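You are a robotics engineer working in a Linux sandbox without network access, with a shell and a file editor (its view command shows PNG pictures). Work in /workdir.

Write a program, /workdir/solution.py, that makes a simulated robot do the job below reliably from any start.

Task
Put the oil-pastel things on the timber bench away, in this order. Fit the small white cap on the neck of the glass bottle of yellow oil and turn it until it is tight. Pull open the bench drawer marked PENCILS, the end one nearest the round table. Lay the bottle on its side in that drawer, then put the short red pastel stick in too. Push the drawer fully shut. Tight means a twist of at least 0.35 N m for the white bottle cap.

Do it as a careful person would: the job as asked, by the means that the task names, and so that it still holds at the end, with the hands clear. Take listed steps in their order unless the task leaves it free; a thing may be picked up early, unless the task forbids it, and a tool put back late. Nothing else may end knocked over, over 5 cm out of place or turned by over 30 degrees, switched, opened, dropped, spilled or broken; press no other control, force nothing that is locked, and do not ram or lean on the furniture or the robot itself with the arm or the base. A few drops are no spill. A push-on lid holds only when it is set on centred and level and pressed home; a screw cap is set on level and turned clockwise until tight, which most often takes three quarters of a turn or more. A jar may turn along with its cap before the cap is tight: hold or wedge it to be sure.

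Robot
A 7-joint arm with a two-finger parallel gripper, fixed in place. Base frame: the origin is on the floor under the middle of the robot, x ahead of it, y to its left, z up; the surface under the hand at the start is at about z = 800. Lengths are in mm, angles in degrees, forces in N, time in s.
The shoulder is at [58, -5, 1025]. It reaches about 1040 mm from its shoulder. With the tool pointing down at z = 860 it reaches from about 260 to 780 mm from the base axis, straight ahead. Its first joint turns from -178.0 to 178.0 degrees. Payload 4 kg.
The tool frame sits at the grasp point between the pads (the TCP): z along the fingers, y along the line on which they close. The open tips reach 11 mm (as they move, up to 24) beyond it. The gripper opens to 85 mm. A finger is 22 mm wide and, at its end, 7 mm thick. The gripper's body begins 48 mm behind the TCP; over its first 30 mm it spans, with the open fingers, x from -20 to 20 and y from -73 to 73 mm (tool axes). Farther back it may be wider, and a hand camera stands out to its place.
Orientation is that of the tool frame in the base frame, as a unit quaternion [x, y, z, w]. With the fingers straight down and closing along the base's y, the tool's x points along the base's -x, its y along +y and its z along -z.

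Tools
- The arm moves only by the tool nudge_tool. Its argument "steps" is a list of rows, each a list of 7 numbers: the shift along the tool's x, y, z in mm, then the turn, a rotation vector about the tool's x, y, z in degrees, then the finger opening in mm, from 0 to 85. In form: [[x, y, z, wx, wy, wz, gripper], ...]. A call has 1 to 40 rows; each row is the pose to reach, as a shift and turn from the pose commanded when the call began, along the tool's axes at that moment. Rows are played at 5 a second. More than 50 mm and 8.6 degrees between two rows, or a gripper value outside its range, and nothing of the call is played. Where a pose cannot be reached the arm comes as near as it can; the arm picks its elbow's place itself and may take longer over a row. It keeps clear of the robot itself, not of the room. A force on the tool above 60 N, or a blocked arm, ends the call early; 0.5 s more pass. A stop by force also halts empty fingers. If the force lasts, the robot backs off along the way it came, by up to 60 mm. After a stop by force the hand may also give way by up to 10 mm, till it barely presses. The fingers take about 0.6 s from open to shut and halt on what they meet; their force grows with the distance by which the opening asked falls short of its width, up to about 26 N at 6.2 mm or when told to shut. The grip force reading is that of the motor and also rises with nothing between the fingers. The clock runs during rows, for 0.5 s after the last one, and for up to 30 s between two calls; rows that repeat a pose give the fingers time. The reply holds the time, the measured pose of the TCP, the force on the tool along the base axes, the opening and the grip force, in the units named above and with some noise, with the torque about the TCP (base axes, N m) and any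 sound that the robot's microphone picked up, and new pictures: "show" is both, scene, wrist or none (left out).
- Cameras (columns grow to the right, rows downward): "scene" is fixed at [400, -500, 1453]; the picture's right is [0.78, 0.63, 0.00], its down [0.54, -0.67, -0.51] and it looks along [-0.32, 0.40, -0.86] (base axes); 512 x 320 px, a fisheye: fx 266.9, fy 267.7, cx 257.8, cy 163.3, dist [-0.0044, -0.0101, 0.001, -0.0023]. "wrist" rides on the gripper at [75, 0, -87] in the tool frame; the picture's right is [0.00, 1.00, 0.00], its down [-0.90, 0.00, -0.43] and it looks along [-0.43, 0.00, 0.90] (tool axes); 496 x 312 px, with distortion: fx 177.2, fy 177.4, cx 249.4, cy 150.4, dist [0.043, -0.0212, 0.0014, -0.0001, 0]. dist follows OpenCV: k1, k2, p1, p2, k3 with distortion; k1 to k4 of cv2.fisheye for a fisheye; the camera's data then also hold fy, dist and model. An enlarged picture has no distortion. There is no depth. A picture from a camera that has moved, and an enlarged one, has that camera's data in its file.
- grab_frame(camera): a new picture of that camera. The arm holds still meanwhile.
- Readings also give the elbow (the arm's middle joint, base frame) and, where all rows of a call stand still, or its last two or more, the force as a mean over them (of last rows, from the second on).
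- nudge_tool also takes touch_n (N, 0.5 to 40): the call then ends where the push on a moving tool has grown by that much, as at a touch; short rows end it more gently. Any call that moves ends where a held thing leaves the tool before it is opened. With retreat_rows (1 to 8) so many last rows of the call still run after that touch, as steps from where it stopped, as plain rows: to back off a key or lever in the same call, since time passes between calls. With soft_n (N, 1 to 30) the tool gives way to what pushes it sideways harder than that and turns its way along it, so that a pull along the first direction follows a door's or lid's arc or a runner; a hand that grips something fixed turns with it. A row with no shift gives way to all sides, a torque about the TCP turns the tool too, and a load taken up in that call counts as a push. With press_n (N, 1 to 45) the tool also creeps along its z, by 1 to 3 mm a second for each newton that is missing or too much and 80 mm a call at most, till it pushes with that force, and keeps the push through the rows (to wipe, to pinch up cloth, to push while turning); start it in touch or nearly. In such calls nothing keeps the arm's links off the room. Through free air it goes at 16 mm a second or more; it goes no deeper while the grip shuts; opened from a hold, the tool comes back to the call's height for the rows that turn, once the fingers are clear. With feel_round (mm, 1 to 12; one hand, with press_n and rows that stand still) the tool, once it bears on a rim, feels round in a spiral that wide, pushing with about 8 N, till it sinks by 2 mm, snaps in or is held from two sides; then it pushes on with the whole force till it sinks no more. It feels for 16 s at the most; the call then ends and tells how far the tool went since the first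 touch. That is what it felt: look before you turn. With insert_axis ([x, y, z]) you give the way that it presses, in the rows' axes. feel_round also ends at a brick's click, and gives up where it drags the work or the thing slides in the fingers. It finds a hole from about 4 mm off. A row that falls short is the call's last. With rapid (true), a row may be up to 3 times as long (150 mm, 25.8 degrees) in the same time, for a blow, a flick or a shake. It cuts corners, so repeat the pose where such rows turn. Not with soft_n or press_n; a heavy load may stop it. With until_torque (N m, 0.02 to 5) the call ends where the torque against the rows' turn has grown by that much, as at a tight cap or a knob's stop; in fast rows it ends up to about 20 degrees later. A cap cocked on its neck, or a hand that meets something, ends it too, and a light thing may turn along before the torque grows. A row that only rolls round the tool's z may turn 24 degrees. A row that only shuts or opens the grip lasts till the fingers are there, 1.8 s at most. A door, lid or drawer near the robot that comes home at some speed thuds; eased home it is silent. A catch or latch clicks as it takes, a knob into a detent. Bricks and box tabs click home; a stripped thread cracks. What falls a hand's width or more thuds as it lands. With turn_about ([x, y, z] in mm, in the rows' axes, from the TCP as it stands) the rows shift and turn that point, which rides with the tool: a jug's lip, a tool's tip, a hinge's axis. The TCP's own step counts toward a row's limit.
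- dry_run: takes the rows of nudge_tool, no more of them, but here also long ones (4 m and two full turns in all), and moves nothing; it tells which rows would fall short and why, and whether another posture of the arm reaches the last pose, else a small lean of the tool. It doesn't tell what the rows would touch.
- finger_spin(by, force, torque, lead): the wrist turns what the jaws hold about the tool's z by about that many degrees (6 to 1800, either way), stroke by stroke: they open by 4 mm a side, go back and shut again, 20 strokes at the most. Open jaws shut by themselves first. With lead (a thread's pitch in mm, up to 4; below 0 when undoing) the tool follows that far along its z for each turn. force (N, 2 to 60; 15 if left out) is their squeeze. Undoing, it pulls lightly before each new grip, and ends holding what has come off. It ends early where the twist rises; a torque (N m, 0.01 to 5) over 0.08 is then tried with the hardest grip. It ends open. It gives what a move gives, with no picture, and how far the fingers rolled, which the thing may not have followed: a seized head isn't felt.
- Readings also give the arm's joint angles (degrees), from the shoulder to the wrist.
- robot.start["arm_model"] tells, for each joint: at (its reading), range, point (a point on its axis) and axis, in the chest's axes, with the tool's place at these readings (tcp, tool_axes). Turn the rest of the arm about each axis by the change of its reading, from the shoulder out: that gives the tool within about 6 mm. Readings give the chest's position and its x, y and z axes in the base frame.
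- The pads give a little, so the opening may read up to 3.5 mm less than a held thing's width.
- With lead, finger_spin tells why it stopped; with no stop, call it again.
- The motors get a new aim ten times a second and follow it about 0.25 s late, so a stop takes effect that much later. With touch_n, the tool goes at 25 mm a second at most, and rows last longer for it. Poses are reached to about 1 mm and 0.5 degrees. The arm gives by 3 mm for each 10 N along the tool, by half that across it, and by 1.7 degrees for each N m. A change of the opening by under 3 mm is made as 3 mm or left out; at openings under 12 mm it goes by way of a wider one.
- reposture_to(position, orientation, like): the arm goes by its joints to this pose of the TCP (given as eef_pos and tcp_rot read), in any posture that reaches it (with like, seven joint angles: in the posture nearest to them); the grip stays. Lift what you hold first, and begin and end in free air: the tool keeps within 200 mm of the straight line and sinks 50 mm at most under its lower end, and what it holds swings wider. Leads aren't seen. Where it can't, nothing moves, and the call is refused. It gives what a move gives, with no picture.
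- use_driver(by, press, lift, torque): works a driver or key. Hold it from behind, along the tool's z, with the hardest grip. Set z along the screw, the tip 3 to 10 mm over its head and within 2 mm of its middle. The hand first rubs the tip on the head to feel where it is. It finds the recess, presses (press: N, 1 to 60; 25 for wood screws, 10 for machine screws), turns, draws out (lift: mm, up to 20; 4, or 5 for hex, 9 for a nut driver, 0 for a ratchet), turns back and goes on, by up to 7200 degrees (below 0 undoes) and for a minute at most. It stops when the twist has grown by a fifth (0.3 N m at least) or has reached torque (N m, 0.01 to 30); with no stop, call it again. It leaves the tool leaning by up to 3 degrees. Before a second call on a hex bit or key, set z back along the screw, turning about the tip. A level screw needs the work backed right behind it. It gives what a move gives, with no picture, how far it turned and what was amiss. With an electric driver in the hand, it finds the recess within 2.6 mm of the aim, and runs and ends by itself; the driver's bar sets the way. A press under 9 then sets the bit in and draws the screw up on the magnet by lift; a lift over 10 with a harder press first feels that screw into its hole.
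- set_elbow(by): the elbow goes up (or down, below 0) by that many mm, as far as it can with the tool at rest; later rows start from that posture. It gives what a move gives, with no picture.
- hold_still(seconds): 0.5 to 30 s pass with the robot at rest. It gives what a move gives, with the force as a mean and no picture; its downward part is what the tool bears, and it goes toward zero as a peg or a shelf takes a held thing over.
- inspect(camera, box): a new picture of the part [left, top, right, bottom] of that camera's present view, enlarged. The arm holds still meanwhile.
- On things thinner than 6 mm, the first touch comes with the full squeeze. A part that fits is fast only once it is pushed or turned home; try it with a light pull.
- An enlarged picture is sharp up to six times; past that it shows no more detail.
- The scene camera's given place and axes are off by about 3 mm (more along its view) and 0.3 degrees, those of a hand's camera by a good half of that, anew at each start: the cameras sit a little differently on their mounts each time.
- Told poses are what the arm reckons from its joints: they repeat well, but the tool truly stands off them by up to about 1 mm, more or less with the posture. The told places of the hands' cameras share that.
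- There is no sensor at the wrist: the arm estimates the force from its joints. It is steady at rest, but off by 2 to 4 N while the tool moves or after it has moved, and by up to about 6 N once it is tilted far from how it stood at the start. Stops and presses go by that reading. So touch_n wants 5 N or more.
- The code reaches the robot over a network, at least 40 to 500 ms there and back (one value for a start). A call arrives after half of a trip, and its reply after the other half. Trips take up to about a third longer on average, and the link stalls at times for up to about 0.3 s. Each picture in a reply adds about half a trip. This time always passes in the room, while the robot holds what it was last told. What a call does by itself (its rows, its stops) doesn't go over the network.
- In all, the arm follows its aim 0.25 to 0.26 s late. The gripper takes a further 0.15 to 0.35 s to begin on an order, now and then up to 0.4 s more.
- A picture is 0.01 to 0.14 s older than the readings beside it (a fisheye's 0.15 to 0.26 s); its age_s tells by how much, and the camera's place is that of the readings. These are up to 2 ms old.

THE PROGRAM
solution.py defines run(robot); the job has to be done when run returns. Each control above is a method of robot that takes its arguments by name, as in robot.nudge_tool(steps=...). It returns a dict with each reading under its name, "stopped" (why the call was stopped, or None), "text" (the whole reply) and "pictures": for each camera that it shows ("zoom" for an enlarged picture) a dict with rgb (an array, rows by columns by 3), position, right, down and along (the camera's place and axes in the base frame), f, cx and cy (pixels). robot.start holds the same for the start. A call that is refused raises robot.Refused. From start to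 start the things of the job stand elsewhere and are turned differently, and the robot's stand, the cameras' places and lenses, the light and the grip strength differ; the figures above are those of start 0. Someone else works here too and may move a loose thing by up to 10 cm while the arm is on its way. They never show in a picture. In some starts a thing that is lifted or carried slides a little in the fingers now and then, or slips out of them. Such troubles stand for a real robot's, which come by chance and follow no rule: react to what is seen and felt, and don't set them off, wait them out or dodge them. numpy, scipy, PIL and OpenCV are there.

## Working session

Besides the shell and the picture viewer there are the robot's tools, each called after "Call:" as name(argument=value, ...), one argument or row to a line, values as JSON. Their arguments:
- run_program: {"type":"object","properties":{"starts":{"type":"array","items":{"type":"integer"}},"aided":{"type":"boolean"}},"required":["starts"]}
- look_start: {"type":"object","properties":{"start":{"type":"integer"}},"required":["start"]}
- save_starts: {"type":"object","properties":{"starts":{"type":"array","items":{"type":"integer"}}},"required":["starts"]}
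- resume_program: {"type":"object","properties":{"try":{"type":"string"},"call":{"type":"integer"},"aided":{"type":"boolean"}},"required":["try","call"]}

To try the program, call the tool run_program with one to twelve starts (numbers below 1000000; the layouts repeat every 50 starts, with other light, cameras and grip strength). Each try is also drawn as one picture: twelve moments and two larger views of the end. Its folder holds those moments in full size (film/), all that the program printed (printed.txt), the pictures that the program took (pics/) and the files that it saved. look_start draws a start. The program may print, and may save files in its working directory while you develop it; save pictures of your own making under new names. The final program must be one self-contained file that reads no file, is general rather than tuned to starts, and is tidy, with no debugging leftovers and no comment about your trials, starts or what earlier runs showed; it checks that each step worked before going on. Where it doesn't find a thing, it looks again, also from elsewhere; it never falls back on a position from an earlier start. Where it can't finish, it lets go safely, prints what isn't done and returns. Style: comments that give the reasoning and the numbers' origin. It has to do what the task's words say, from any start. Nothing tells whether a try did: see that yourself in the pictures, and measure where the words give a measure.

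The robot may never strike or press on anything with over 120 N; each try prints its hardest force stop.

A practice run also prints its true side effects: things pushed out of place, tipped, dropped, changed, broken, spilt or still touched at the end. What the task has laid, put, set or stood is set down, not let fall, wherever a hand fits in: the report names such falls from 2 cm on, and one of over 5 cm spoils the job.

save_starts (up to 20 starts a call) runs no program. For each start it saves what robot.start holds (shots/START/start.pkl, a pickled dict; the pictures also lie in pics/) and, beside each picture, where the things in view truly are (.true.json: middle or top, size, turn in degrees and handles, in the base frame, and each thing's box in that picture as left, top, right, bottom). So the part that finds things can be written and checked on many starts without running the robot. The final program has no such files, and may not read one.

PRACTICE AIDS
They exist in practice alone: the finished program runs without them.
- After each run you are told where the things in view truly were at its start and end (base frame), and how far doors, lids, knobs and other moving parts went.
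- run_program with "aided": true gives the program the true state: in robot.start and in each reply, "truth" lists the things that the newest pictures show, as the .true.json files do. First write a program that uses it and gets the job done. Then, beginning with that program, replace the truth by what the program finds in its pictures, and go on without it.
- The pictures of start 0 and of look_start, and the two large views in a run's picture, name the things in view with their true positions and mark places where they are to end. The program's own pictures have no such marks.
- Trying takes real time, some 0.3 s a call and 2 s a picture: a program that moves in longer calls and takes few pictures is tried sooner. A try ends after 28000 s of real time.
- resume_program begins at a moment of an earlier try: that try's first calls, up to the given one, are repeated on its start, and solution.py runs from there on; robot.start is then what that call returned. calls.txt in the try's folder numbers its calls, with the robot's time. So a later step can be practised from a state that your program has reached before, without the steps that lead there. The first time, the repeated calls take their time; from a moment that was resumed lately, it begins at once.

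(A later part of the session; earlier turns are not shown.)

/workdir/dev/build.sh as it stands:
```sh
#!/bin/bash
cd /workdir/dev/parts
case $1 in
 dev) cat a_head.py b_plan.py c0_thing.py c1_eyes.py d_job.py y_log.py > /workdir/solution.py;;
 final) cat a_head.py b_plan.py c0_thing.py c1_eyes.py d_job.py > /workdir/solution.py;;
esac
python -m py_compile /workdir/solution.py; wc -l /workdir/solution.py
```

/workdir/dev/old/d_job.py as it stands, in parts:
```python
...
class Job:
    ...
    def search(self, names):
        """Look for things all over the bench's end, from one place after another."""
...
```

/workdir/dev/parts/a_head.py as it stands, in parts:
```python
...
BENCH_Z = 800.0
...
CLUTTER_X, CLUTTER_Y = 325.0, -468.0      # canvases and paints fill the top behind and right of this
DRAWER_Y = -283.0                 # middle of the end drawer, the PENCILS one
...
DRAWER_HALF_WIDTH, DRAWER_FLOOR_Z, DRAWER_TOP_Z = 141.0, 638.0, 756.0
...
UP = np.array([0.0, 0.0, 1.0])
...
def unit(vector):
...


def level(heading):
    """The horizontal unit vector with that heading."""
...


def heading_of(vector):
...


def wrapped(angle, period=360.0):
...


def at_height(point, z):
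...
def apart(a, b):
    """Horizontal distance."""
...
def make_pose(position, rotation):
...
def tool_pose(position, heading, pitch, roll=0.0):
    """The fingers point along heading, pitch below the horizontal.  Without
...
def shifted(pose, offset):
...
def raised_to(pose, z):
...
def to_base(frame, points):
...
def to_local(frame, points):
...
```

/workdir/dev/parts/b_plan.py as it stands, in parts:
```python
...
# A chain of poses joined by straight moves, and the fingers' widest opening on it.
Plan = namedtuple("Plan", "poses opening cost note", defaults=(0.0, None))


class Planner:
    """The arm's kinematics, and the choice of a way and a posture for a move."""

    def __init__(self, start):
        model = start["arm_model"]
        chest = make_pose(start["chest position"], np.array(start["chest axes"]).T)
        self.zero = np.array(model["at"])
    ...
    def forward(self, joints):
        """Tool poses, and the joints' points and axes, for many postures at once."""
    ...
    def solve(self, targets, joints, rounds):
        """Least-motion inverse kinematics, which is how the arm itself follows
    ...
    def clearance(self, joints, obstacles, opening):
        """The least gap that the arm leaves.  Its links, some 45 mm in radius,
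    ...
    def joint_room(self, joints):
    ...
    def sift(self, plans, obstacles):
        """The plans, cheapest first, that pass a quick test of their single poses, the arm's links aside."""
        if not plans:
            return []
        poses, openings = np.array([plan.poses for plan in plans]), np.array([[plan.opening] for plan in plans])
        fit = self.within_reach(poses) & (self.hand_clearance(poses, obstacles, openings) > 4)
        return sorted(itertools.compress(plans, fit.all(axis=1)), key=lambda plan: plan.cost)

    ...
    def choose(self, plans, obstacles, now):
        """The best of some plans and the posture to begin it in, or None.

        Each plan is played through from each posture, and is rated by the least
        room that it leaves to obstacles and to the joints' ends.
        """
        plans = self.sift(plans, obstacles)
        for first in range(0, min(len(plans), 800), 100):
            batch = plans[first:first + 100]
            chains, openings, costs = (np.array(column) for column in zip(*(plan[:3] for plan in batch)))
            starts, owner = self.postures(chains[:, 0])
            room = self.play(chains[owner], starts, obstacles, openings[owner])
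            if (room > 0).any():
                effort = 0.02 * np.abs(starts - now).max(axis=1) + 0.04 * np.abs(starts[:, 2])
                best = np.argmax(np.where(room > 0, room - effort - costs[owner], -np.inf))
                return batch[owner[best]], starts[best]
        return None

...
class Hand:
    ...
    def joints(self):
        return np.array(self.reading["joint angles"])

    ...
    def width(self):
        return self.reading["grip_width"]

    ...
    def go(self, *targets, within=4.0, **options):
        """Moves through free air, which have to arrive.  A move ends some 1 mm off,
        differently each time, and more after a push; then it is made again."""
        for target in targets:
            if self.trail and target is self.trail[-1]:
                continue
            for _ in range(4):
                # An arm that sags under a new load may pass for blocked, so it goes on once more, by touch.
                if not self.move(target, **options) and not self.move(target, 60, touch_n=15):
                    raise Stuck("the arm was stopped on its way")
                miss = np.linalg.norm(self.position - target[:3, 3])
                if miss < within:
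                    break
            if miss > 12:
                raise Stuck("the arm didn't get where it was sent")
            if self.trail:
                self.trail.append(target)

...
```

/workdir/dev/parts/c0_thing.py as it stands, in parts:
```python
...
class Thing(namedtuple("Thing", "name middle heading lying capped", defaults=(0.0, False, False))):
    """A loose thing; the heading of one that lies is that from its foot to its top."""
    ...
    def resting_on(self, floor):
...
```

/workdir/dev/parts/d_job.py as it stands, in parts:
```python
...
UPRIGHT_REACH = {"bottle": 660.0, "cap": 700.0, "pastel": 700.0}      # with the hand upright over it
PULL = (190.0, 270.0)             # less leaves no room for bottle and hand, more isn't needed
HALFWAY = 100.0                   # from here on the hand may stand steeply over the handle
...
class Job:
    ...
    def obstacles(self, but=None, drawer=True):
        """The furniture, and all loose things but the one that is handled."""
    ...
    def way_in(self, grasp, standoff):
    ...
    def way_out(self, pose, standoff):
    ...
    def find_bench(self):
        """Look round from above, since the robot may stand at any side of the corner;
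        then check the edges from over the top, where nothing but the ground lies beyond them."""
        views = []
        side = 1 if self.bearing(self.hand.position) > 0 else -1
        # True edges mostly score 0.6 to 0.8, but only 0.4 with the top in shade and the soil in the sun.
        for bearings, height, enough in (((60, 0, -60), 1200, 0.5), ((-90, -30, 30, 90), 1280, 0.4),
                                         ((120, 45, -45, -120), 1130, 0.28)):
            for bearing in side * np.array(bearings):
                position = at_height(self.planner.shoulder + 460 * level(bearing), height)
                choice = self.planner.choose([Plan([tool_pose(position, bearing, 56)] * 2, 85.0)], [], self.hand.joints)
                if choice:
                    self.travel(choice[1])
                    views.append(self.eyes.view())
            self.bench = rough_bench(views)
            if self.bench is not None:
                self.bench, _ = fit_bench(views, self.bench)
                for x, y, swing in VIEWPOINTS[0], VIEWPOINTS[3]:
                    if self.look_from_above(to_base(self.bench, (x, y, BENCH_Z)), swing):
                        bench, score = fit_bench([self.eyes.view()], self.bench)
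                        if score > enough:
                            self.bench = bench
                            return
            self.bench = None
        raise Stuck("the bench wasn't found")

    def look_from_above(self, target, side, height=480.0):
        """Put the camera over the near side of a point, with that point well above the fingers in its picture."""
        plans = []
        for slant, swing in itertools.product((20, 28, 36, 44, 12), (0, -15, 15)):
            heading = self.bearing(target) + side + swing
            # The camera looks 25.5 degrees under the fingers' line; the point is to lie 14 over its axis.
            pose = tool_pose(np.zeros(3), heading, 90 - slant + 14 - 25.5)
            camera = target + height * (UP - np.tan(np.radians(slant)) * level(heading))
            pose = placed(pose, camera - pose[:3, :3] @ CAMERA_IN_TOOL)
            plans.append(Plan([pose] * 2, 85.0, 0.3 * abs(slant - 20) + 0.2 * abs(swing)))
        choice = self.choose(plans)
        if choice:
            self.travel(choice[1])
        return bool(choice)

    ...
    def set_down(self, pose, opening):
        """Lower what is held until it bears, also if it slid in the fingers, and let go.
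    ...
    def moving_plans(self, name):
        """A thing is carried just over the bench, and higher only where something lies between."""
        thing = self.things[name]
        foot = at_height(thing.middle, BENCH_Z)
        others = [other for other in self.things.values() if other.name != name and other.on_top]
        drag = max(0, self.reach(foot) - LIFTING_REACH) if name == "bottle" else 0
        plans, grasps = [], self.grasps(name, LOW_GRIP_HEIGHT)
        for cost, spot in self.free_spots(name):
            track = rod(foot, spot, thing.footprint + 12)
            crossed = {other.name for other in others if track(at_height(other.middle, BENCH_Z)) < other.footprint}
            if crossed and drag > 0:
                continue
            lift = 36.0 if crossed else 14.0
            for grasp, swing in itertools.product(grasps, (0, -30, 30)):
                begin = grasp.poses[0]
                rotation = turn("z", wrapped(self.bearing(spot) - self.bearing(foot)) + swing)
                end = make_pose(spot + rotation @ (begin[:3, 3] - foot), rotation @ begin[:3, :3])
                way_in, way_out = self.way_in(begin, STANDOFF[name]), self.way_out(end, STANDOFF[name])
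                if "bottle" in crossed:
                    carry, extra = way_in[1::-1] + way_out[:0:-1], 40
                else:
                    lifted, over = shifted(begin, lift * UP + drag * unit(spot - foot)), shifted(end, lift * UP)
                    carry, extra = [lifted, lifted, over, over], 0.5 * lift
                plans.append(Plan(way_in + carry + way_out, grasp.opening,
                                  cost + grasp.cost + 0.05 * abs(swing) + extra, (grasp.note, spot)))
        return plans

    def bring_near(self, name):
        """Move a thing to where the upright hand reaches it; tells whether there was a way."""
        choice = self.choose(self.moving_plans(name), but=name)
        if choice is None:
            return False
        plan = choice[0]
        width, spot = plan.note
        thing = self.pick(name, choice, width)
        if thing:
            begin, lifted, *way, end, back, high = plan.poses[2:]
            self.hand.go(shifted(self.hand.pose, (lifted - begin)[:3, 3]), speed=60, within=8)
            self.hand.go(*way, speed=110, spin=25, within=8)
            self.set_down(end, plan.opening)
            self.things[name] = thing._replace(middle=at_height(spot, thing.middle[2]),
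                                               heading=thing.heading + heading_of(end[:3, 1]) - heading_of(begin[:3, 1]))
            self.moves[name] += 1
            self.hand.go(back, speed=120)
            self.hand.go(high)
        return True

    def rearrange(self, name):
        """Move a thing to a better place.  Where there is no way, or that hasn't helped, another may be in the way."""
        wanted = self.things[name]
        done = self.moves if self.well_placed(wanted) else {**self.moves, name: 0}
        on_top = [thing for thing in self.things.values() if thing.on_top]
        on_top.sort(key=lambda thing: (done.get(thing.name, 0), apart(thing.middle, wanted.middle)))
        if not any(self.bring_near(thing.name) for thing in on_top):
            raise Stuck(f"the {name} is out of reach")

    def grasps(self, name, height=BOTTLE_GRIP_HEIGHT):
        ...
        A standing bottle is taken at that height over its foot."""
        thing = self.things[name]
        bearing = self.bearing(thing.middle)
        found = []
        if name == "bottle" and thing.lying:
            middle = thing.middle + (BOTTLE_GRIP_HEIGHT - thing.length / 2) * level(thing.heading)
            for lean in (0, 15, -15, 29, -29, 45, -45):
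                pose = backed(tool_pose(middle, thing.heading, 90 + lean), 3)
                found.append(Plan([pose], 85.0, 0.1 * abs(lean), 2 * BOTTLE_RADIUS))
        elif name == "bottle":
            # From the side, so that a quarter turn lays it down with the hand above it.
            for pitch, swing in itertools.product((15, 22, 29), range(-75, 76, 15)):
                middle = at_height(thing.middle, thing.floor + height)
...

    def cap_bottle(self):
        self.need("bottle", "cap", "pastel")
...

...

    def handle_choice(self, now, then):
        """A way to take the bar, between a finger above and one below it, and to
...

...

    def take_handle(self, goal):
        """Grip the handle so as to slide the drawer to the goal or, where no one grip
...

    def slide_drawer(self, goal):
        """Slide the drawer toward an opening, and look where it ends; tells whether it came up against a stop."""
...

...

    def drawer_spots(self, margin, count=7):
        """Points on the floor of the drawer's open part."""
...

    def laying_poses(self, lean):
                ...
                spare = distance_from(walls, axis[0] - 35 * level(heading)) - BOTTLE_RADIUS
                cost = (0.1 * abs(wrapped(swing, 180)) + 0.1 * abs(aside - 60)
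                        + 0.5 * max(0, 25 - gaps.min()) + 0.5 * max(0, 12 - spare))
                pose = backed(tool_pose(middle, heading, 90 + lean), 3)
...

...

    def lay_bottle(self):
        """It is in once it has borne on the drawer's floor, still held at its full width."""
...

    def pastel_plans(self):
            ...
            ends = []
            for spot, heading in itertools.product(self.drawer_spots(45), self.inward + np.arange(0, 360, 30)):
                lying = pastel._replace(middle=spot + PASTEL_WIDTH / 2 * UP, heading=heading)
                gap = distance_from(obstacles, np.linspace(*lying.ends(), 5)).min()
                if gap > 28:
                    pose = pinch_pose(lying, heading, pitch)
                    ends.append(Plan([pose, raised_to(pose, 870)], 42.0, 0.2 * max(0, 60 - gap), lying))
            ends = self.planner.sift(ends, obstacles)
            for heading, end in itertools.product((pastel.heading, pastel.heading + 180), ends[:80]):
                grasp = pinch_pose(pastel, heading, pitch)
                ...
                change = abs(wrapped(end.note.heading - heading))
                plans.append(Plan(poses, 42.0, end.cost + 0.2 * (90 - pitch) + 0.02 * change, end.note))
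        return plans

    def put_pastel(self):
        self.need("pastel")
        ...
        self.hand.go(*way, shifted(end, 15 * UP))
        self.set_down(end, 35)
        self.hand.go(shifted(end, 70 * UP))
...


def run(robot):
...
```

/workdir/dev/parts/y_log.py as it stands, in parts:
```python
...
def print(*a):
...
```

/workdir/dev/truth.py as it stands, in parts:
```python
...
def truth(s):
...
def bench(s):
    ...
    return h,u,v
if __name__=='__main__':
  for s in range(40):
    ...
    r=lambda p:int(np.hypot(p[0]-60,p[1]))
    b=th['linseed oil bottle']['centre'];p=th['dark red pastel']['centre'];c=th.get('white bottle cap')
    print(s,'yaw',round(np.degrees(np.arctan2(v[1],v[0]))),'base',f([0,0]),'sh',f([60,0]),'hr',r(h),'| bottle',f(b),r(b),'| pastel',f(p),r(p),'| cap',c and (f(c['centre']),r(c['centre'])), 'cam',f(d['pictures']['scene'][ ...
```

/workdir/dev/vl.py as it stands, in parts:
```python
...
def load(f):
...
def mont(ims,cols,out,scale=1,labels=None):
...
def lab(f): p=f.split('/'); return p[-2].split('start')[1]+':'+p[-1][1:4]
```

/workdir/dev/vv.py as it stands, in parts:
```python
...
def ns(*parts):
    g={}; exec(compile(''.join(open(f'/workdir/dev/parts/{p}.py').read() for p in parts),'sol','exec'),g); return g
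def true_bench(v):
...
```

```bash
cd /workdir; python - <<'E'
def rep(a,b):
    global s
    assert s.count(a)==1,(s.count(a),a); s=s.replace(a,b)
p='dev/parts/b_plan.py'; s=open(p).read()
rep('''            if self.trail and target is self.trail[-1]:
                continue
''','')
rep('''defaults=(0.0, None))

''','''defaults=(0.0, None))


def chains_of(plans):
    """The plans' poses as one array; each chain rests at its end until all are equally long."""
    length = max(2, *(len(plan.poses) for plan in plans))
    return np.array([plan.poses + plan.poses[-1:] * (length - len(plan.poses)) for plan in plans])

''')
rep('''poses, openings = np.array([plan.poses for plan in plans]), np''','''poses, openings = chains_of(plans), np''')
rep('''            chains, openings, costs = (np.array(column) for column in zip(*(plan[:3] for plan in batch)))
''','''            chains = chains_of(batch)
            openings, costs = np.array([(plan.opening, plan.cost) for plan in batch]).T
''')
open(p,'w').write(s)
p='dev/parts/d_job.py'; s=open(p).read()
rep('Plan([tool_pose(position, bearing, 56)] * 2, 85.0)','Plan([tool_pose(position, bearing, 56)], 85.0)')
rep('Plan([pose] * 2, 85.0','Plan([pose], 85.0')
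rep('''                if "bottle" in crossed:
                    carry, extra = way_in[1::-1] + way_out[:0:-1], 40
                else:
                    lifted, over = shifted(begin, lift * UP + drag * unit(spot - foot)), shifted(end, lift * UP)
                    carry, extra = [lifted, lifted, over, over], 0.5 * lift
                plans.append(Plan(way_in + carry + way_out, grasp.opening,
                                  cost + grasp.cost + 0.05 * abs(swing) + extra, (grasp.note, spot)))
''','''                lifted, over = shifted(begin, lift * UP + drag * unit(spot - foot)), shifted(end, lift * UP)
                arch = way_in[1::-1] + way_out[:0:-1] if "bottle" in crossed else []
                plans.append(Plan([*way_in, lifted, *arch, over, *way_out], grasp.opening,
                                  cost + grasp.cost + 0.05 * abs(swing) + 0.5 * lift + 5 * len(arch), (grasp.note, spot)))
''')
open(p,'w').write(s)
E
cat > dev/fake.py <<'E'
"""Offline kinematic stand-in for the robot, to test the planner on all layouts."""
import sys,pickle,time,numpy as np
sys.path.insert(0,'/workdir/dev')
import truth as TR
src=''.join(open(f'/workdir/dev/parts/{p}.py').read() for p in ('a_head','b_plan','c0_thing','c1_eyes','d_job'))
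exec(compile(src,'sol','exec'))
class World: pass
W=World()
def rough_bench(v): return W.bench
def fit_bench(v,b): return W.bench,1
def mover(name):
    if W.move==name and W.things[name].on_top and W.rng.random()<0.35:
        W.move=None; t=W.things[name]
        for _ in range(200):
            m=t.middle+W.rng.uniform(40,100)*level(W.rng.uniform(0,360)); x,y,_=to_local(W.bench,m)
            if x>35 and y<-35 and (x<CLUTTER_X-35 or y>CLUTTER_Y+35) and apart(m,(60,0))<1000 and all(apart(m,o.middle)>80 for o in W.things.values() if o.name!=name):
                W.things[name]=t._replace(middle=m); W.log.append('MOVE:'+name); break
class Eyes:
    def __init__(s,h): s.hand=h
    def view(s): return None
    def zoom(s,*a): return None
    def find(s,v,g): return W.things[g[0][0].name]._replace(capped=W.job.capped)
    def find_again(s,t): mover(t.name); return W.things[t.name]._replace(capped=t.capped)
    def sag(s,t): return 0
    def cap_and_neck(s,c,b): return c.middle,at_height(b.middle,943)
    def find_handle(s,b,e): return e
def stack():
    f=sys._getframe(1); o={}
    while f: o.setdefault(f.f_code.co_name,f.f_locals); f=f.f_back
    return o
class Fake:
    class Refused(Exception): pass
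    def __init__(s,st):
        s.start=st; s.pl=Planner(st); s.q=np.array(st['joint angles']); s.t=0; s.minc=99; s.minj=99; s.w=85; s.calls=0; s.held=None; s.M=0
    def P(s): return s.pl.forward(s.q[None])[0][0]
    def reply(s,stopped=None):
        P=s.P(); s.calls+=1
        return {'eef_pos':P[:3,3].tolist(),'tcp_rot':Rotation.from_matrix(P[:3,:3]).as_quat().tolist(),'joint angles':s.q.tolist(),'grip_width':s.w,'stopped':stopped,'moment':[0,0,s.M],'force':[0,0,0]}
    def check(s,st):
        j=W.job
        if j.bench is None: return
        keep=j.things; name=s.held[0] if s.held else st.get('pick',{}).get('name') or st.get('bring_near',{}).get('name')
        j.things={k:t for k,t in W.things.items() if k!=name and not (k=='bottle' and ('cap_bottle' in st and 'rearrange' not in st and 'pick' not in st or 'lay_bottle' in st)) and not (k=='pastel' and 'put_pastel' in st) and not (k=='cap' and 'let_go' in st)}
        ob=j.obstacles(drawer='slide_drawer' not in st); j.things=keep
        c=s.pl.clearance(s.q[None],ob,min(j.hand.opening or s.w,85))[0]; jr=s.pl.joint_room(s.q)
        if (c<-2 or jr<1) and W.warn<2: W.warn+=1; W.log.append(f"!!{'<'.join(list(st)[3:7])} c{c:.0f} j{jr:.0f}")
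        s.minc=min(s.minc,c); s.minj=min(s.minj,jr)
    def nudge_tool(s,steps,**kw):
        P=s.P(); st=stack()
        steps=np.array(steps); d=np.diff(np.vstack([np.zeros(7),steps]),axis=0)
        assert len(steps)<=40,len(steps)
        assert np.linalg.norm(d[:,:3],axis=1).max()<50 and (np.linalg.norm(d[:,3:6],axis=1).max()<8.6 or abs(d[:,:5]).max()==0)
        stop=None; s.M=0.5*('press_n' in kw)
        if 'feel' in st and 'pick' not in st and 'take_handle' not in st:
            L=np.linalg.norm(steps[-1,:3]); steps=steps[np.linalg.norm(steps[:,:3],axis=1)<=L-(25 if 'slide_drawer' in st and 0 else 11)]; stop='touch'
        for k,r in enumerate(steps):
            T=P@make_pose(r[:3],Rotation.from_rotvec(r[3:6],degrees=True).as_matrix())
            q,e=s.pl.solve(T[None],s.q[None],8); s.q=q[0]; s.t+=.2
            if k%3==0 or k==len(steps)-1: s.check(st)
        g=W.job.hand.opening; s.t+=.8; P=s.P()
        if g==0 and 'grip' in st:
            if 'pick' in st:
                s.w=st['pick']['width']; t=W.things[st['pick']['name']]
                s.held=(t.name,to_local(P,t.middle),(level(t.heading) if t.lying else UP)@P[:3,:3])
            elif 'take_handle' in st: s.w=10
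        elif g>0:
            s.w=g
            if s.held:
                n,m,a=s.held; s.held=None; a=P[:3,:3]@a; m=to_base(P,m); t=W.things[n]._replace(middle=m,heading=heading_of(a),lying=abs(a[2])<.5,capped=W.job.capped)
                if m[2]>930: del W.things[n]
                else:
                    t=t.resting_on(BENCH_Z if m[2]>790 else DRAWER_FLOOR_Z)
                    if n=='bottle' and t.lying:
                        x,y,_=to_local(W.bench,t.middle); W.log.append(f'[bottle {x:.0f},{y-DRAWER_Y:.0f} h{wrapped(t.heading-W.job.inward):.0f} pull {W.job.pulled:.0f}]')
                        t=t._replace(middle=t.middle+W.rng.uniform(-18,18)*level(t.heading+90))
                    W.things[n]=t
        return s.reply(stop)
    def reposture_to(s,position,orientation,like):
        s.t+=abs(np.array(like)-s.q).max()/20; s.q=np.array(like); return s.reply()
_choose=Planner.choose
def choose(self,plans,*a,**k):
    t=time.time(); r=_choose(self,plans,*a,**k); n=sys._getframe(2).f_code.co_name; W.tmax=max(W.tmax,time.time()-t)
    if n not in('run','look_from_above','handle_choice'):
        nm=sys._getframe(2).f_locals.get('name','')
        W.log.append((f"B:{nm}" if nm else n[:3])+('=X' if r is None else f'{r[0].cost:.0f}'))
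    return r
Planner.choose=choose
_init=Job.__init__
def init(self,r): _init(self,r); W.job=self
Job.__init__=init
def setup(s,seed):
    th=TR.truth(s); h,u,v=TR.bench(s); rng=W.rng=np.random.default_rng(seed)
    W.bench=make_pose([*(h+25*v+280*u),0],np.array([[*v,0],[*u,0],[0,0,1]]).T)
    b=th['linseed oil bottle']; p=th['dark red pastel']
    W.things={'bottle':Thing('bottle',at_height(b['centre'],871.5)),'cap':Thing('cap',to_base(W.bench,(130,-97,811))),'pastel':Thing('pastel',np.array(p['centre']),p['yaw']+90,True)}
    W.move=None if seed<50 else rng.choice(['bottle','cap','pastel'])
    if seed>=100:
        while True:
            T={'bottle':Thing('bottle',to_base(W.bench,(rng.uniform(30,490),rng.uniform(-400,-22),871.5))),'cap':Thing('cap',to_base(W.bench,(130,-97,811))),
               'pastel':Thing('pastel',to_base(W.bench,(rng.uniform(30,380),rng.uniform(-580,-100),806)),rng.uniform(0,180),True)}
            x,y,_=to_local(W.bench,T['pastel'].middle)
            if (x<CLUTTER_X-35 or y>CLUTTER_Y+35) and all(apart(t.middle,(60,0))<995 for t in T.values()) and all(apart(a.middle,b.middle)>75 for a,b in itertools.combinations(T.values(),2)): break
        W.things=T
    W.log=[]; W.warn=0; W.tmax=0
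if __name__=='__main__':
    for s in map(int,sys.argv[1:]):
        setup(s%50,s); r=Fake(pickle.load(open(f'/workdir/shots/{s%50}/start.pkl','rb'))); t=time.time()
        run(r); print(s,f't{r.t:.0f} cpu{time.time()-t:.0f}/{W.tmax:.0f} c{r.minc:.0f} j{r.minj:.0f}',' '.join(W.log),flush=True)
E
cat > dev/fk.sh <<'E'
#!/bin/bash
# fk.sh A B : run fake on A..B in two halves
export OMP_NUM_THREADS=1; M=$(( ($1+$2)/2 ))
(python /workdir/dev/fake.py $(seq $1 $M | awk '$1%50<40') > /tmp/a.txt 2>&1 &  python /workdir/dev/fake.py $(seq $((M+1)) $2 | awk '$1%50<40') > /tmp/b.txt 2>&1; wait)
cat /tmp/a.txt /tmp/b.txt | sed -E 's/ Not done.*//' | cut -c1-240
E
dev/fk.sh 0 39
```

```text
0 t279 cpu9/1 c2 j11 B:bottle14 cap=X B:cap14 cap1 lay10 [bottle -105,-41 h150 pull 270] put4
1 t285 cpu8/2 c11 j16 B:bottle12 cap=X B:cap13 cap1 lay12 [bottle -105,-41 h150 pull 270] put10
2 t310 cpu11/1 c11 j19 B:bottle15 cap=X B:cap13 cap1 lay11 [bottle -105,-41 h150 pull 270] put=X B:pastel19 put8
3 t256 cpu7/1 c11 j16 B:bottle22 cap0 lay11 [bottle -105,41 h-150 pull 270] put8
4 t284 cpu10/2 c11 j17 B:bottle13 cap=X B:cap33 cap1 lay11 [bottle -105,-41 h150 pull 270] put8
5 t304 cpu10/2 c6 j15 B:bottle14 cap=X B:cap49 cap0 lay11 [bottle -105,-41 h150 pull 270] put7
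6 t289 cpu9/2 c11 j15 B:bottle15 cap=X B:cap20 cap0 lay12 [bottle -105,-41 h150 pull 270] put9
7 t286 cpu9/1 c6 j15 B:bottle16 cap=X B:cap20 cap1 lay11 [bottle -105,-41 h150 pull 270] put5
8 t266 cpu6/1 c9 j18 B:bottle15 cap0 lay11 [bottle -105,41 h-150 pull 270] put10
9 t302 cpu12/2 c11 j17 B:bottle14 cap=X B:cap19 cap1 lay11 [bottle -105,-41 h150 pull 270] put=X B:pastel19 put5
10 t264 cpu7/2 c11 j16 B:bottle16 cap0 lay11 [bottle -105,41 h-150 pull 270] put9
11 t284 cpu9/2 c2 j11 B:bottle15 cap=X B:cap15 cap0 lay11 [bottle -105,-41 h150 pull 270] put6
12 t261 cpu8/2 c11 j15 B:bottle29 cap0 lay11 [bottle -105,41 h-150 pull 270] put5
13 t275 cpu8/2 c-0 j16 B:bottle21 cap0 lay13 [bottle -136,-13 h60 pull 270] put=X B:pastel18 put11
14 t249 cpu6/2 c-0 j16 B:bottle21 cap0 lay13 [bottle -136,-13 h60 pull 270] put10
15 t254 cpu9/2 c11 j19 cap0 lay12 [bottle -105,41 h-150 pull 270] put=X B:pastel17 put5
16 t295 cpu7/1 c9 j18 B:bottle=X B:pastel23 B:bottle23 cap0 lay10 [bottle -105,41 h-150 pull 270] put4
17 t283 cpu9/2 c7 j13 B:bottle14 cap=X B:cap31 cap1 lay11 [bottle -105,-41 h150 pull 270] put7
18 t292 cpu9/2 c9 j17 B:bottle21 cap0 lay11 [bottle -105,41 h-150 pull 270] put=X B:pastel25 put5
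19 t288 cpu9/2 c9 j16 B:bottle20 cap0 lay11 [bottle -105,41 h-150 pull 270] put=X B:pastel20 put3
20 t312 cpu12/2 c11 j14 B:bottle14 cap=X B:cap15 cap1 lay11 [bottle -105,-41 h150 pull 270] put=X B:pastel18 put5
21 t285 cpu10/2 c2 j11 cap=X B:cap44 cap1 lay10 [bottle -105,-41 h150 pull 270] put=X B:pastel22 put4
22 t259 cpu7/2 c9 j11 B:bottle20 cap1 lay12 [bottle -105,-41 h150 pull 270] put5
23 t276 cpu7/1 c2 j9 B:bottle14 cap=X B:cap12 cap1 lay13 [bottle -87,-37 h120 pull 230] put7
24 t283 cpu8/1 c2 j11 B:bottle14 cap=X B:cap12 cap0 lay11 [bottle -105,-41 h150 pull 270] put7
25 t290 cpu10/2 c11 j16 B:bottle25 cap0 lay11 [bottle -105,41 h-150 pull 270] put=X B:pastel23 put4
26 t288 cpu9/2 c11 j13 B:bottle15 cap=X B:cap13 cap1 lay12 [bottle -105,-41 h150 pull 270] put11
27 t255 cpu7/2 c6 j11 B:bottle15 cap0 lay14 [bottle -130,13 h-60 pull 260] put7
28 t258 cpu6/1 c6 j6 B:bottle15 cap0 lay13 [bottle -130,13 h-60 pull 260] put5
29 t289 cpu8/1 c11 j19 B:bottle14 cap=X B:cap13 cap1 lay11 [bottle -105,-41 h150 pull 270] put12
30 t289 cpu10/2 c11 j13 B:bottle12 cap=X B:cap13 cap0 lay12 [bottle -105,41 h-150 pull 270] put4
31 t289 cpu11/2 c6 j15 B:bottle22 cap0 lay12 [bottle -105,-41 h150 pull 270] put=X B:pastel24 put4
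32 t309 cpu11/1 c11 j17 B:bottle12 cap=X B:cap13 cap1 lay11 [bottle -105,-41 h150 pull 270] put=X B:pastel17 put6
33 t261 cpu7/2 c11 j15 B:bottle14 cap0 lay11 [bottle -105,41 h-150 pull 270] put10
34 t227 cpu6/1 c11 j17 cap1 lay11 [bottle -105,41 h-150 pull 270] put6
35 t347 cpu9/1 c1 j6 B:bottle13 cap=X B:cap16 cap1 lay11 [bottle -105,-41 h150 pull 270] put=X B:pastel24 put5
36 t308 cpu11/2 c6 j13 B:bottle14 cap=X B:cap13 cap1 lay11 [bottle -105,-41 h150 pull 270] put=X B:pastel20 put6
37 t288 cpu10/2 c11 j18 B:bottle16 cap=X B:cap12 cap0 lay11 [bottle -105,-41 h150 pull 270] put5
38 t291 cpu8/2 c11 j15 B:bottle11 cap=X B:cap17 cap1 lay11 [bottle -105,41 h-150 pull 270] put11
39 t254 cpu7/2 c9 j16 B:bottle19 cap1 lay12 [bottle -105,-41 h150 pull 270] put6
```

```bash
cd /workdir; python - <<'E'
def rep(a,b):
    global s
    assert s.count(a)==1,(s.count(a),a); s=s.replace(a,b)
p='dev/parts/d_job.py'; s=open(p).read()
rep('PULL = (190.0, 270.0)             # less leaves no room for bottle and hand, more isn\'t needed','PULL = (190.0, 300.0)             # less leaves no room for bottle and hand; the runners end at 340')
rep('def drawer_spots(self, margin, count=7)','def drawer_spots(self, margin, count=9)')
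rep('''                cost = (0.1 * abs(wrapped(swing, 180)) + 0.1 * abs(aside - 60)
                        + 0.5 * max(0, 25 - gaps.min()) + 0.5 * max(0, 12 - spare))''','''                cost = (0.1 * abs(wrapped(swing, 180)) + 0.15 * max(0, 65 - aside)
                        + 0.5 * max(0, 25 - gaps.min()) + 0.25 * max(0, 8 - spare))''')
rep('itertools.product(self.drawer_spots(45), self.inward','itertools.product(self.drawer_spots(38), self.inward')
rep('if gap > 28:','if gap > 20:')
rep('raised_to(pose, 870)], 42.0,','raised_to(pose, 870)], 36.0,')
rep('ends[:80]','ends[:130]')
rep('plans.append(Plan(poses, 42.0,','plans.append(Plan(poses, 36.0,')
rep('self.set_down(end, 35)','self.set_down(end, 30)')
open(p,'w').write(s)
E
dev/fk.sh 50 139 > /tmp/o.txt; grep -c . /tmp/o.txt; grep -B1 -A1 "Stopped\|Trace\|Error" /tmp/o.txt; grep '!!' /tmp/o.txt;  grep -o "\[bottle.*\]" /tmp/o.txt | sort | uniq -c | sort -rn | head -12; awk '{n=gsub(/B:[a-z]+[0-9]/,"")} n>=4' /tmp/o.txt | wc -l
```

```text
80
63 t290 cpu9/2 c-5 j9 B:bottle21 cap0 MOVE:cap cap2 lay3 [bottle -143,56 h0 pull 300] put=X B:pastel18 put12 !!slide_drawer<shut_drawer<repeat<run c-5 j51 !!slide_drawer<shut_drawer<repeat<run c-5 j51
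64 t259 cpu8/2 c-5 j15 B:bottle21 cap0 MOVE:cap cap2 lay6 [bottle -143,37 h-0 pull 300] put12 !!slide_drawer<shut_drawer<repeat<run c-5 j51 !!slide_drawer<shut_drawer<repeat<run c-5 j51
113 t284 cpu10/2 c-5 j10 B:bottle24 MOVE:bottle B:bottle27 cap0 lay3 [bottle -143,56 h0 pull 300] put=X B:pastel18 put7 !!slide_drawer<shut_drawer<repeat<run c-5 j51 !!slide_drawer<shut_drawer<repeat<run c-5 j51
114 t362 cpu11/2 c-5 j17 B:bottle23 cap0 MOVE:bottle B:bottle26 cap5 lay8 [bottle -143,37 h0 pull 300] put=X B:pastel20 put11 !!slide_drawer<shut_drawer<repeat<run c-5 j51 !!slide_drawer<shut_drawer<repeat<run c-5 j51
     21 [bottle -145,50 h-30 pull 300]
     19 [bottle -145,-50 h30 pull 300]
      6 [bottle -166,-50 h30 pull 300]
      4 [bottle -143,37 h0 pull 300]
      4 [bottle -115,-50 h150 pull 280]
      3 [bottle -143,37 h-0 pull 300]
      3 [bottle -132,-50 h30 pull 280]
      3 [bottle -111,-50 h150 pull 270]
      2 [bottle -92,-27 h120 pull 230]
      2 [bottle -143,56 h0 pull 300]
      2 [bottle -131,37 h-0 pull 280]
      2 [bottle -122,-50 h150 pull 300]
3
```

```bash
cd /workdir; sed -i "s/(25 if 'slide_drawer' in st and 0 else 11)/(24 if 'slide_drawer' in st else 11)/" dev/fake.py; dev/build.sh dev; dev/fk.sh 150 269 > /tmp/o.txt; grep -c . /tmp/o.txt; grep -A1 "Stopped\|Trace\|Error" /tmp/o.txt; grep '!!' /tmp/o.txt;  awk '{n=gsub(/B:[a-z]+[0-9]/,"&")} n>=5' /tmp/o.txt
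```

```text
1604 /workdir/solution.py
100
```

Call:
run_program(
  starts=[166,139,155,157,158,159,160,161,162,163,164,165],
)

```text
start 166: the program ran to its end; ended at 311 s after 178 calls; force stops 0; side effects: none; picture: runs/030_start166/film.png
truly, at the start (base frame, mm): linseed oil bottle middle [153.0, 981.0, 871.0], turned 9.0 degrees; pencils drawer middle [233.0, 697.0, 670.0], slid to 0.0 (shut 0.0, open 340.0); dark red pastel middle [202.0, 859.0, 806.0], turned -107.0 degrees
truly, at the end (base frame, mm): pencils drawer middle [233.0, 697.0, 670.0], slid to -0.0 (shut 0.0, open 340.0)
truly, parts that move: pencils drawer slides from 0 (shut) to 340 (open) mm: 0 at the start, 0 to 278.6 on the way, -0 at the end; rags drawer slides from 0 (shut) to 340 (open) mm: 0 at the start, 0 to 0 on the way, 0 at the end

start 139: the program ran to its end; ended at 275 s after 152 calls; force stops 0; side effects: none; picture: runs/030_start139/film.png
truly, at the start (base frame, mm): linseed oil bottle middle [830.0, -11.0, 871.0], turned -142.0 degrees; pencils drawer middle [799.0, -237.0, 670.0], slid to 0.0 (shut 0.0, open 340.0); dark red pastel middle [721.0, -294.0, 806.0], turned 86.0 degrees; white bottle cap middle [622.0, -156.0, 811.0], turned -45.0 degrees
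truly, at the end (base frame, mm): pencils drawer middle [799.0, -237.0, 670.0], slid to -0.0 (shut 0.0, open 340.0)
truly, parts that move: pencils drawer slides from 0 (shut) to 340 (open) mm: 0 at the start, 0 to 297.4 on the way, -0 at the end; rags drawer slides from 0 (shut) to 340 (open) mm: 0 at the start, 0 to 0 on the way, 0 at the end

start 155: the program ran to its end; ended at 337 s after 173 calls; force stops 0; side effects: none; picture: runs/030_start155/film.png
truly, at the start (base frame, mm): linseed oil bottle middle [789.0, 367.0, 871.0], turned -77.0 degrees; pencils drawer middle [747.0, 317.0, 670.0], slid to 0.0 (shut 0.0, open 340.0); dark red pastel middle [652.0, 419.0, 806.0], turned 62.0 degrees
truly, at the end (base frame, mm): pencils drawer middle [747.0, 317.0, 670.0], slid to -0.0 (shut 0.0, open 340.0)
truly, parts that move: pencils drawer slides from 0 (shut) to 340 (open) mm: 0 at the start, 0 to 294.6 on the way, -0 at the end; rags drawer slides from 0 (shut) to 340 (open) mm: 0 at the start, 0 to 0 on the way, 0 at the end; stamps drawer slides from 0 (shut) to 340 (open) mm: 0 at the start, 0 to 0 on the way, 0 at the end

start 157: the program ran to its end; ended at 329 s after 187 calls; force stops 0; side effects: none; picture: runs/030_start157/film.png
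truly, at the start (base frame, mm): linseed oil bottle middle [584.0, 517.0, 871.0], turned -109.0 degrees; pencils drawer middle [747.0, 317.0, 670.0], slid to 0.0 (shut 0.0, open 340.0); dark red pastel middle [686.0, 70.0, 806.0], turned -69.0 degrees
truly, at the end (base frame, mm): pencils drawer middle [747.0, 317.0, 670.0], slid to 0.0 (shut 0.0, open 340.0)
truly, parts that move: pencils drawer slides from 0 (shut) to 340 (open) mm: 0 at the start, 0 to 299.9 on the way, 0 at the end; rags drawer slides from 0 (shut) to 340 (open) mm: 0 at the start, 0 to 0 on the way, 0 at the end

start 158: the program ran to its end; ended at 328 s after 156 calls; force stops 0; side effects: none; picture: runs/030_start158/film.png
truly, at the start (base frame, mm): linseed oil bottle middle [205.0, 895.0, 871.0], turned -85.0 degrees; pencils drawer middle [233.0, 697.0, 670.0], slid to 0.0 (shut 0.0, open 340.0); dark red pastel middle [94.0, 725.0, 806.0], turned 30.0 degrees; white bottle cap middle [50.0, 630.0, 811.0], turned 0.0 degrees
truly, at the end (base frame, mm): pencils drawer middle [233.0, 697.0, 670.0], slid to -0.0 (shut 0.0, open 340.0)
truly, parts that move: pencils drawer slides from 0 (shut) to 340 (open) mm: 0 at the start, 0 to 276.1 on the way, -0 at the end; rags drawer slides from 0 (shut) to 340 (open) mm: 0 at the start, 0 to 0 on the way, 0 at the end

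start 159: the program ran to its end; ended at 367 s after 187 calls; force stops 0; side effects: none; picture: runs/030_start159/film.png
truly, at the start (base frame, mm): linseed oil bottle middle [808.0, -247.0, 871.0], turned -95.0 degrees; pencils drawer middle [753.0, -304.0, 670.0], slid to 0.0 (shut 0.0, open 340.0); dark red pastel middle [694.0, -443.0, 806.0], turned 121.0 degrees
truly, at the end (base frame, mm): pencils drawer middle [753.0, -304.0, 670.0], slid to 0.0 (shut 0.0, open 340.0)
truly, parts that move: pencils drawer slides from 0 (shut) to 340 (open) mm: 0 at the start, 0 to 295.7 on the way, 0 at the end; rags drawer slides from 0 (shut) to 340 (open) mm: 0 at the start, 0 to 0 on the way, 0 at the end; easel board turns from 0 (shut) to 65 (open) degrees: -0 at the start, -0 to -0 on the way, -0 at the end

start 160: the program ran to its end; ended at 301 s after 159 calls; force stops 0; side effects: none; picture: runs/030_start160/film.png
truly, at the start (base frame, mm): linseed oil bottle middle [575.0, 255.0, 871.0], turned -150.0 degrees; pencils drawer middle [728.0, 329.0, 670.0], slid to 0.0 (shut 0.0, open 340.0); dark red pastel middle [766.0, 329.0, 806.0], turned 150.0 degrees; white bottle cap middle [551.0, 410.0, 811.0], turned -45.0 degrees
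truly, at the end (base frame, mm): pencils drawer middle [728.0, 329.0, 670.0], slid to -0.0 (shut 0.0, open 340.0)
truly, parts that move: pencils drawer slides from 0 (shut) to 340 (open) mm: 0 at the start, 0 to 296.8 on the way, -0 at the end; rags drawer slides from 0 (shut) to 340 (open) mm: 0 at the start, 0 to 0 on the way, 0 at the end
!! again bottle [531.9  50.7 667. ] [543.9  43.7 667. ]

start 161: the program ran to its end; ended at 335 s after 173 calls; force stops 0; side effects: none; picture: runs/030_start161/film.png
truly, at the start (base frame, mm): linseed oil bottle middle [765.0, 480.0, 871.0], turned -36.0 degrees; pencils drawer middle [647.0, 317.0, 670.0], slid to 0.0 (shut 0.0, open 340.0); dark red pastel middle [615.0, 337.0, 806.0], turned 10.0 degrees
truly, at the end (base frame, mm): pencils drawer middle [647.0, 317.0, 670.0], slid to -0.0 (shut 0.0, open 340.0)
truly, parts that move: pencils drawer slides from 0 (shut) to 340 (open) mm: 0 at the start, 0 to 276.4 on the way, -0 at the end; rags drawer slides from 0 (shut) to 340 (open) mm: 0 at the start, 0 to 0 on the way, 0 at the end

start 162: the program ran to its end; ended at 339 s after 180 calls; force stops 0; side effects: none; picture: runs/030_start162/film.png
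truly, at the start (base frame, mm): linseed oil bottle middle [618.0, 584.0, 871.0], turned -130.0 degrees; pencils drawer middle [728.0, 329.0, 670.0], slid to 0.0 (shut 0.0, open 340.0); dark red pastel middle [602.0, 222.0, 806.0], turned 54.0 degrees
truly, at the end (base frame, mm): pencils drawer middle [728.0, 329.0, 670.0], slid to 0.1 (shut 0.0, open 340.0)
truly, parts that move: pencils drawer slides from 0 (shut) to 340 (open) mm: 0 at the start, 0 to 299.9 on the way, 0.1 at the end; rags drawer slides from 0 (shut) to 340 (open) mm: 0 at the start, 0 to 0 on the way, 0 at the end
!! torque 0.3
!! again bottle [519.7  49.1 667. ] [520.7  40.1 667. ]

start 163: the program ran to its end; ended at 377 s after 173 calls; force stops 0; side effects: none; picture: runs/030_start163/film.png
truly, at the start (base frame, mm): linseed oil bottle middle [853.0, -26.0, 871.0], turned 48.0 degrees; pencils drawer middle [799.0, -308.0, 670.0], slid to 0.0 (shut 0.0, open 340.0); dark red pastel middle [820.0, -213.0, 806.0], turned 134.0 degrees
truly, at the end (base frame, mm): pencils drawer middle [799.0, -308.0, 670.0], slid to -0.0 (shut 0.0, open 340.0)
truly, parts that move: pencils drawer slides from 0 (shut) to 340 (open) mm: 0 at the start, 0 to 296.5 on the way, -0 at the end; rags drawer slides from 0 (shut) to 340 (open) mm: 0 at the start, 0 to 0 on the way, 0 at the end
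!! again bottle [ 528.3 -518.   667. ] [ 540.3 -528.   667. ]

start 164: the program ran to its end; ended at 333 s after 155 calls; force stops 0; side effects: none; picture: runs/030_start164/film.png
truly, at the start (base frame, mm): linseed oil bottle middle [902.0, -71.0, 871.0], turned 140.0 degrees; pencils drawer middle [799.0, -308.0, 670.0], slid to 0.0 (shut 0.0, open 340.0); dark red pastel middle [682.0, -277.0, 806.0], turned -95.0 degrees
truly, at the end (base frame, mm): pencils drawer middle [799.0, -308.0, 670.0], slid to -0.0 (shut 0.0, open 340.0)
truly, parts that move: pencils drawer slides from 0 (shut) to 340 (open) mm: 0 at the start, 0 to 298 on the way, -0 at the end; rags drawer slides from 0 (shut) to 340 (open) mm: 0 at the start, 0 to 0 on the way, 0 at the end

start 165: the program ran to its end; ended at 271 s after 155 calls; force stops 0; side effects: none; picture: runs/030_start165/film.png
truly, at the start (base frame, mm): linseed oil bottle middle [591.0, -234.0, 871.0], turned 172.0 degrees; pencils drawer middle [697.0, -233.0, 670.0], slid to 0.0 (shut 0.0, open 340.0); dark red pastel middle [812.0, -126.0, 806.0], turned 171.0 degrees
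truly, at the end (base frame, mm): pencils drawer middle [697.0, -233.0, 670.0], slid to -0.0 (shut 0.0, open 340.0)
truly, parts that move: pencils drawer slides from 0 (shut) to 340 (open) mm: 0 at the start, 0 to 299.5 on the way, -0 at the end; rags drawer slides from 0 (shut) to 340 (open) mm: 0 at the start, 0 to 0 on the way, 0 at the end
!! again bottle [ 333.4 -269.2  667. ] None
```

```bash
cd /workdir; python dev/slides.py 029 | cut -c1-200 | grep -v "^029_start15[57]"; cat > dev/movers3.py <<'E'
import glob,sys,re,numpy as np
sys.path.insert(0,'dev'); import truth as TR
N={"bottle": "linseed oil bottle", "cap": "white bottle cap", "pastel": "dark red pastel"}
for d in sorted(glob.glob('runs/0*_*')):
    if d[5:8]<sys.argv[1] or not glob.glob(d+'/log.txt'): continue
    s=int(d.split('start')[1])%50
    if s>=40: continue
    T=TR.truth(s); h,u,v=TR.bench(s); out={}
    T.setdefault(N['cap'],{'centre':h+25*v+280*u+130*v-97*u})
    for k,n in N.items():
        L=[(np.array(m.group(1).split(),float),float(m.group(2))) for m in re.finditer(r'LOOK %s \[(.*?)\].*score (\S+)'%k,open(d+'/log.txt').read())]
        L=[p for p,sc in L if sc>0.5]
        if L and n in T: out[k]=int(np.linalg.norm(L[0][:2]-np.array(T[n]['centre'])[:2]))
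    if max(out.values(),default=0)>9: print(d[5:],out)
E
python dev/movers3.py 029
```

```text
029_start132 [bring_n w56 z866 d0] [bring_n w34 z831 d0] [lay_bot w58 z667] [bring_n w64 z827 d-0] [put_pas w12 z665]
029_start138 [bring_n w57 z863 d0] [bring_n w34 z832 d0] [lay_bot w57 z676] [lay_bot w57 z675] [put_pas w12 z667]
029_start139 [bring_n w57 z880 d18] [bring_n w57 z880 d18] [lay_bot w57 z679] [lay_bot w57 z678] [put_pas w12 z667]
029_start150 [bring_n w56 z856 d-0] [bring_n w34 z825 d0] [lay_bot w57 z665] [put_pas w12 z665]
029_start151 [bring_n w56 z864 d-0] [bring_n w34 z830 d-0] [lay_bot w57 z669] [put_pas w12 z666]
029_start152 [bring_n w57 z861 d-0] [bring_n w34 z830 d0] [lay_bot w57 z669] [bring_n w12 z830 d-0] [put_pas w12 z666]
029_start153 [bring_n w56 z864 d0] [lay_bot w57 z668] [put_pas w12 z668]
029_start154 [bring_n w57 z864 d0] [bring_n w34 z832 d0] [lay_bot w56 z669] [put_pas w12 z667]
029_start156 [bring_n w56 z862 d0] [bring_n w34 z830 d0] [lay_bot w57 z670] [put_pas w12 z666]
029_start166 
030_start139 [bring_n w57 z836 d0] [lay_bot w56 z676] [lay_bot w56 z673] [put_pas w12 z667]
030_start155 [bring_n w56 z838 d-0] [bring_n w34 z832 d-0] [lay_bot w57 z671] [put_pas w12 z667]
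030_start157 [bring_n w56 z841 d0] [bring_n w34 z834 d0] [lay_bot w58 z675] [lay_bot w58 z675] [put_pas w12 z665]
030_start158 [bring_n w57 z839 d1] [lay_bot w56 z671] [put_pas w12 z670]
030_start159 [bring_n w56 z837 d0] [bring_n w34 z828 d0] [lay_bot w57 z666] [bring_n w12 z830 d2] [put_pas w12 z664]
030_start160 [bring_n w56 z839 d0] [lay_bot w57 z669] [put_pas w12 z666]
030_start161 [bring_n w56 z840 d0] [bring_n w34 z829 d0] [lay_bot w56 z674] [put_pas w12 z665]
030_start162 [bring_n w56 z839 d0] [lay_bot w56 z676] [lay_bot w56 z676] [put_pas w12 z665]
030_start163 [bring_n w56 z842 d-0] [lay_bot w57 z671] [bring_n w12 z830 d0] [put_pas w12 z667]
030_start164 [bring_n w57 z841 d0] [lay_bot w56 z671] [put_pas w12 z667]
030_start165 [lay_bot w56 z671] [bring_n w64 z828 d0] [put_pas w12 z665]
030_start166 [bring_n w64 z829 d0] [bring_n w56 z856 d13] [bring_n w56 z856 d13] [lay_bot w57 z674] [put_pas w12 z664]
```

```bash
cd /workdir/dev; cat > ends.py <<'E'
from vl import *
import sys,re
ims=[];labs=[]
for d in sorted(glob.glob('/workdir/runs/%s_*'%sys.argv[1])):
    log=open(d+'/log.txt').read().split('\n')
    for key in sys.argv[2:]:
        hit=[i for i,l in enumerate(log) if l.endswith(key) and 'PIC zoom' in l]
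        if not hit: continue
        i=hit[-1]; n=int(log[i].split()[0]); v=load(glob.glob(f'{d}/v{n:03d}_*')[0])
        m=re.search(r'score (\S+)',log[i+1]); ims.append(cv2.resize(v['pic']['rgb'],(310,195),interpolation=cv2.INTER_AREA)); labs.append(lab(v['file'])+' '+(m.group(1) if m else ''))
mont(ims,4,'/workdir/view/m.png',1,labs)
E
python ends.py 030 "close_look<find_again<lay_bottle" "close_look<find_again<look_again<put_pastel"
```

```text
(no output)
```

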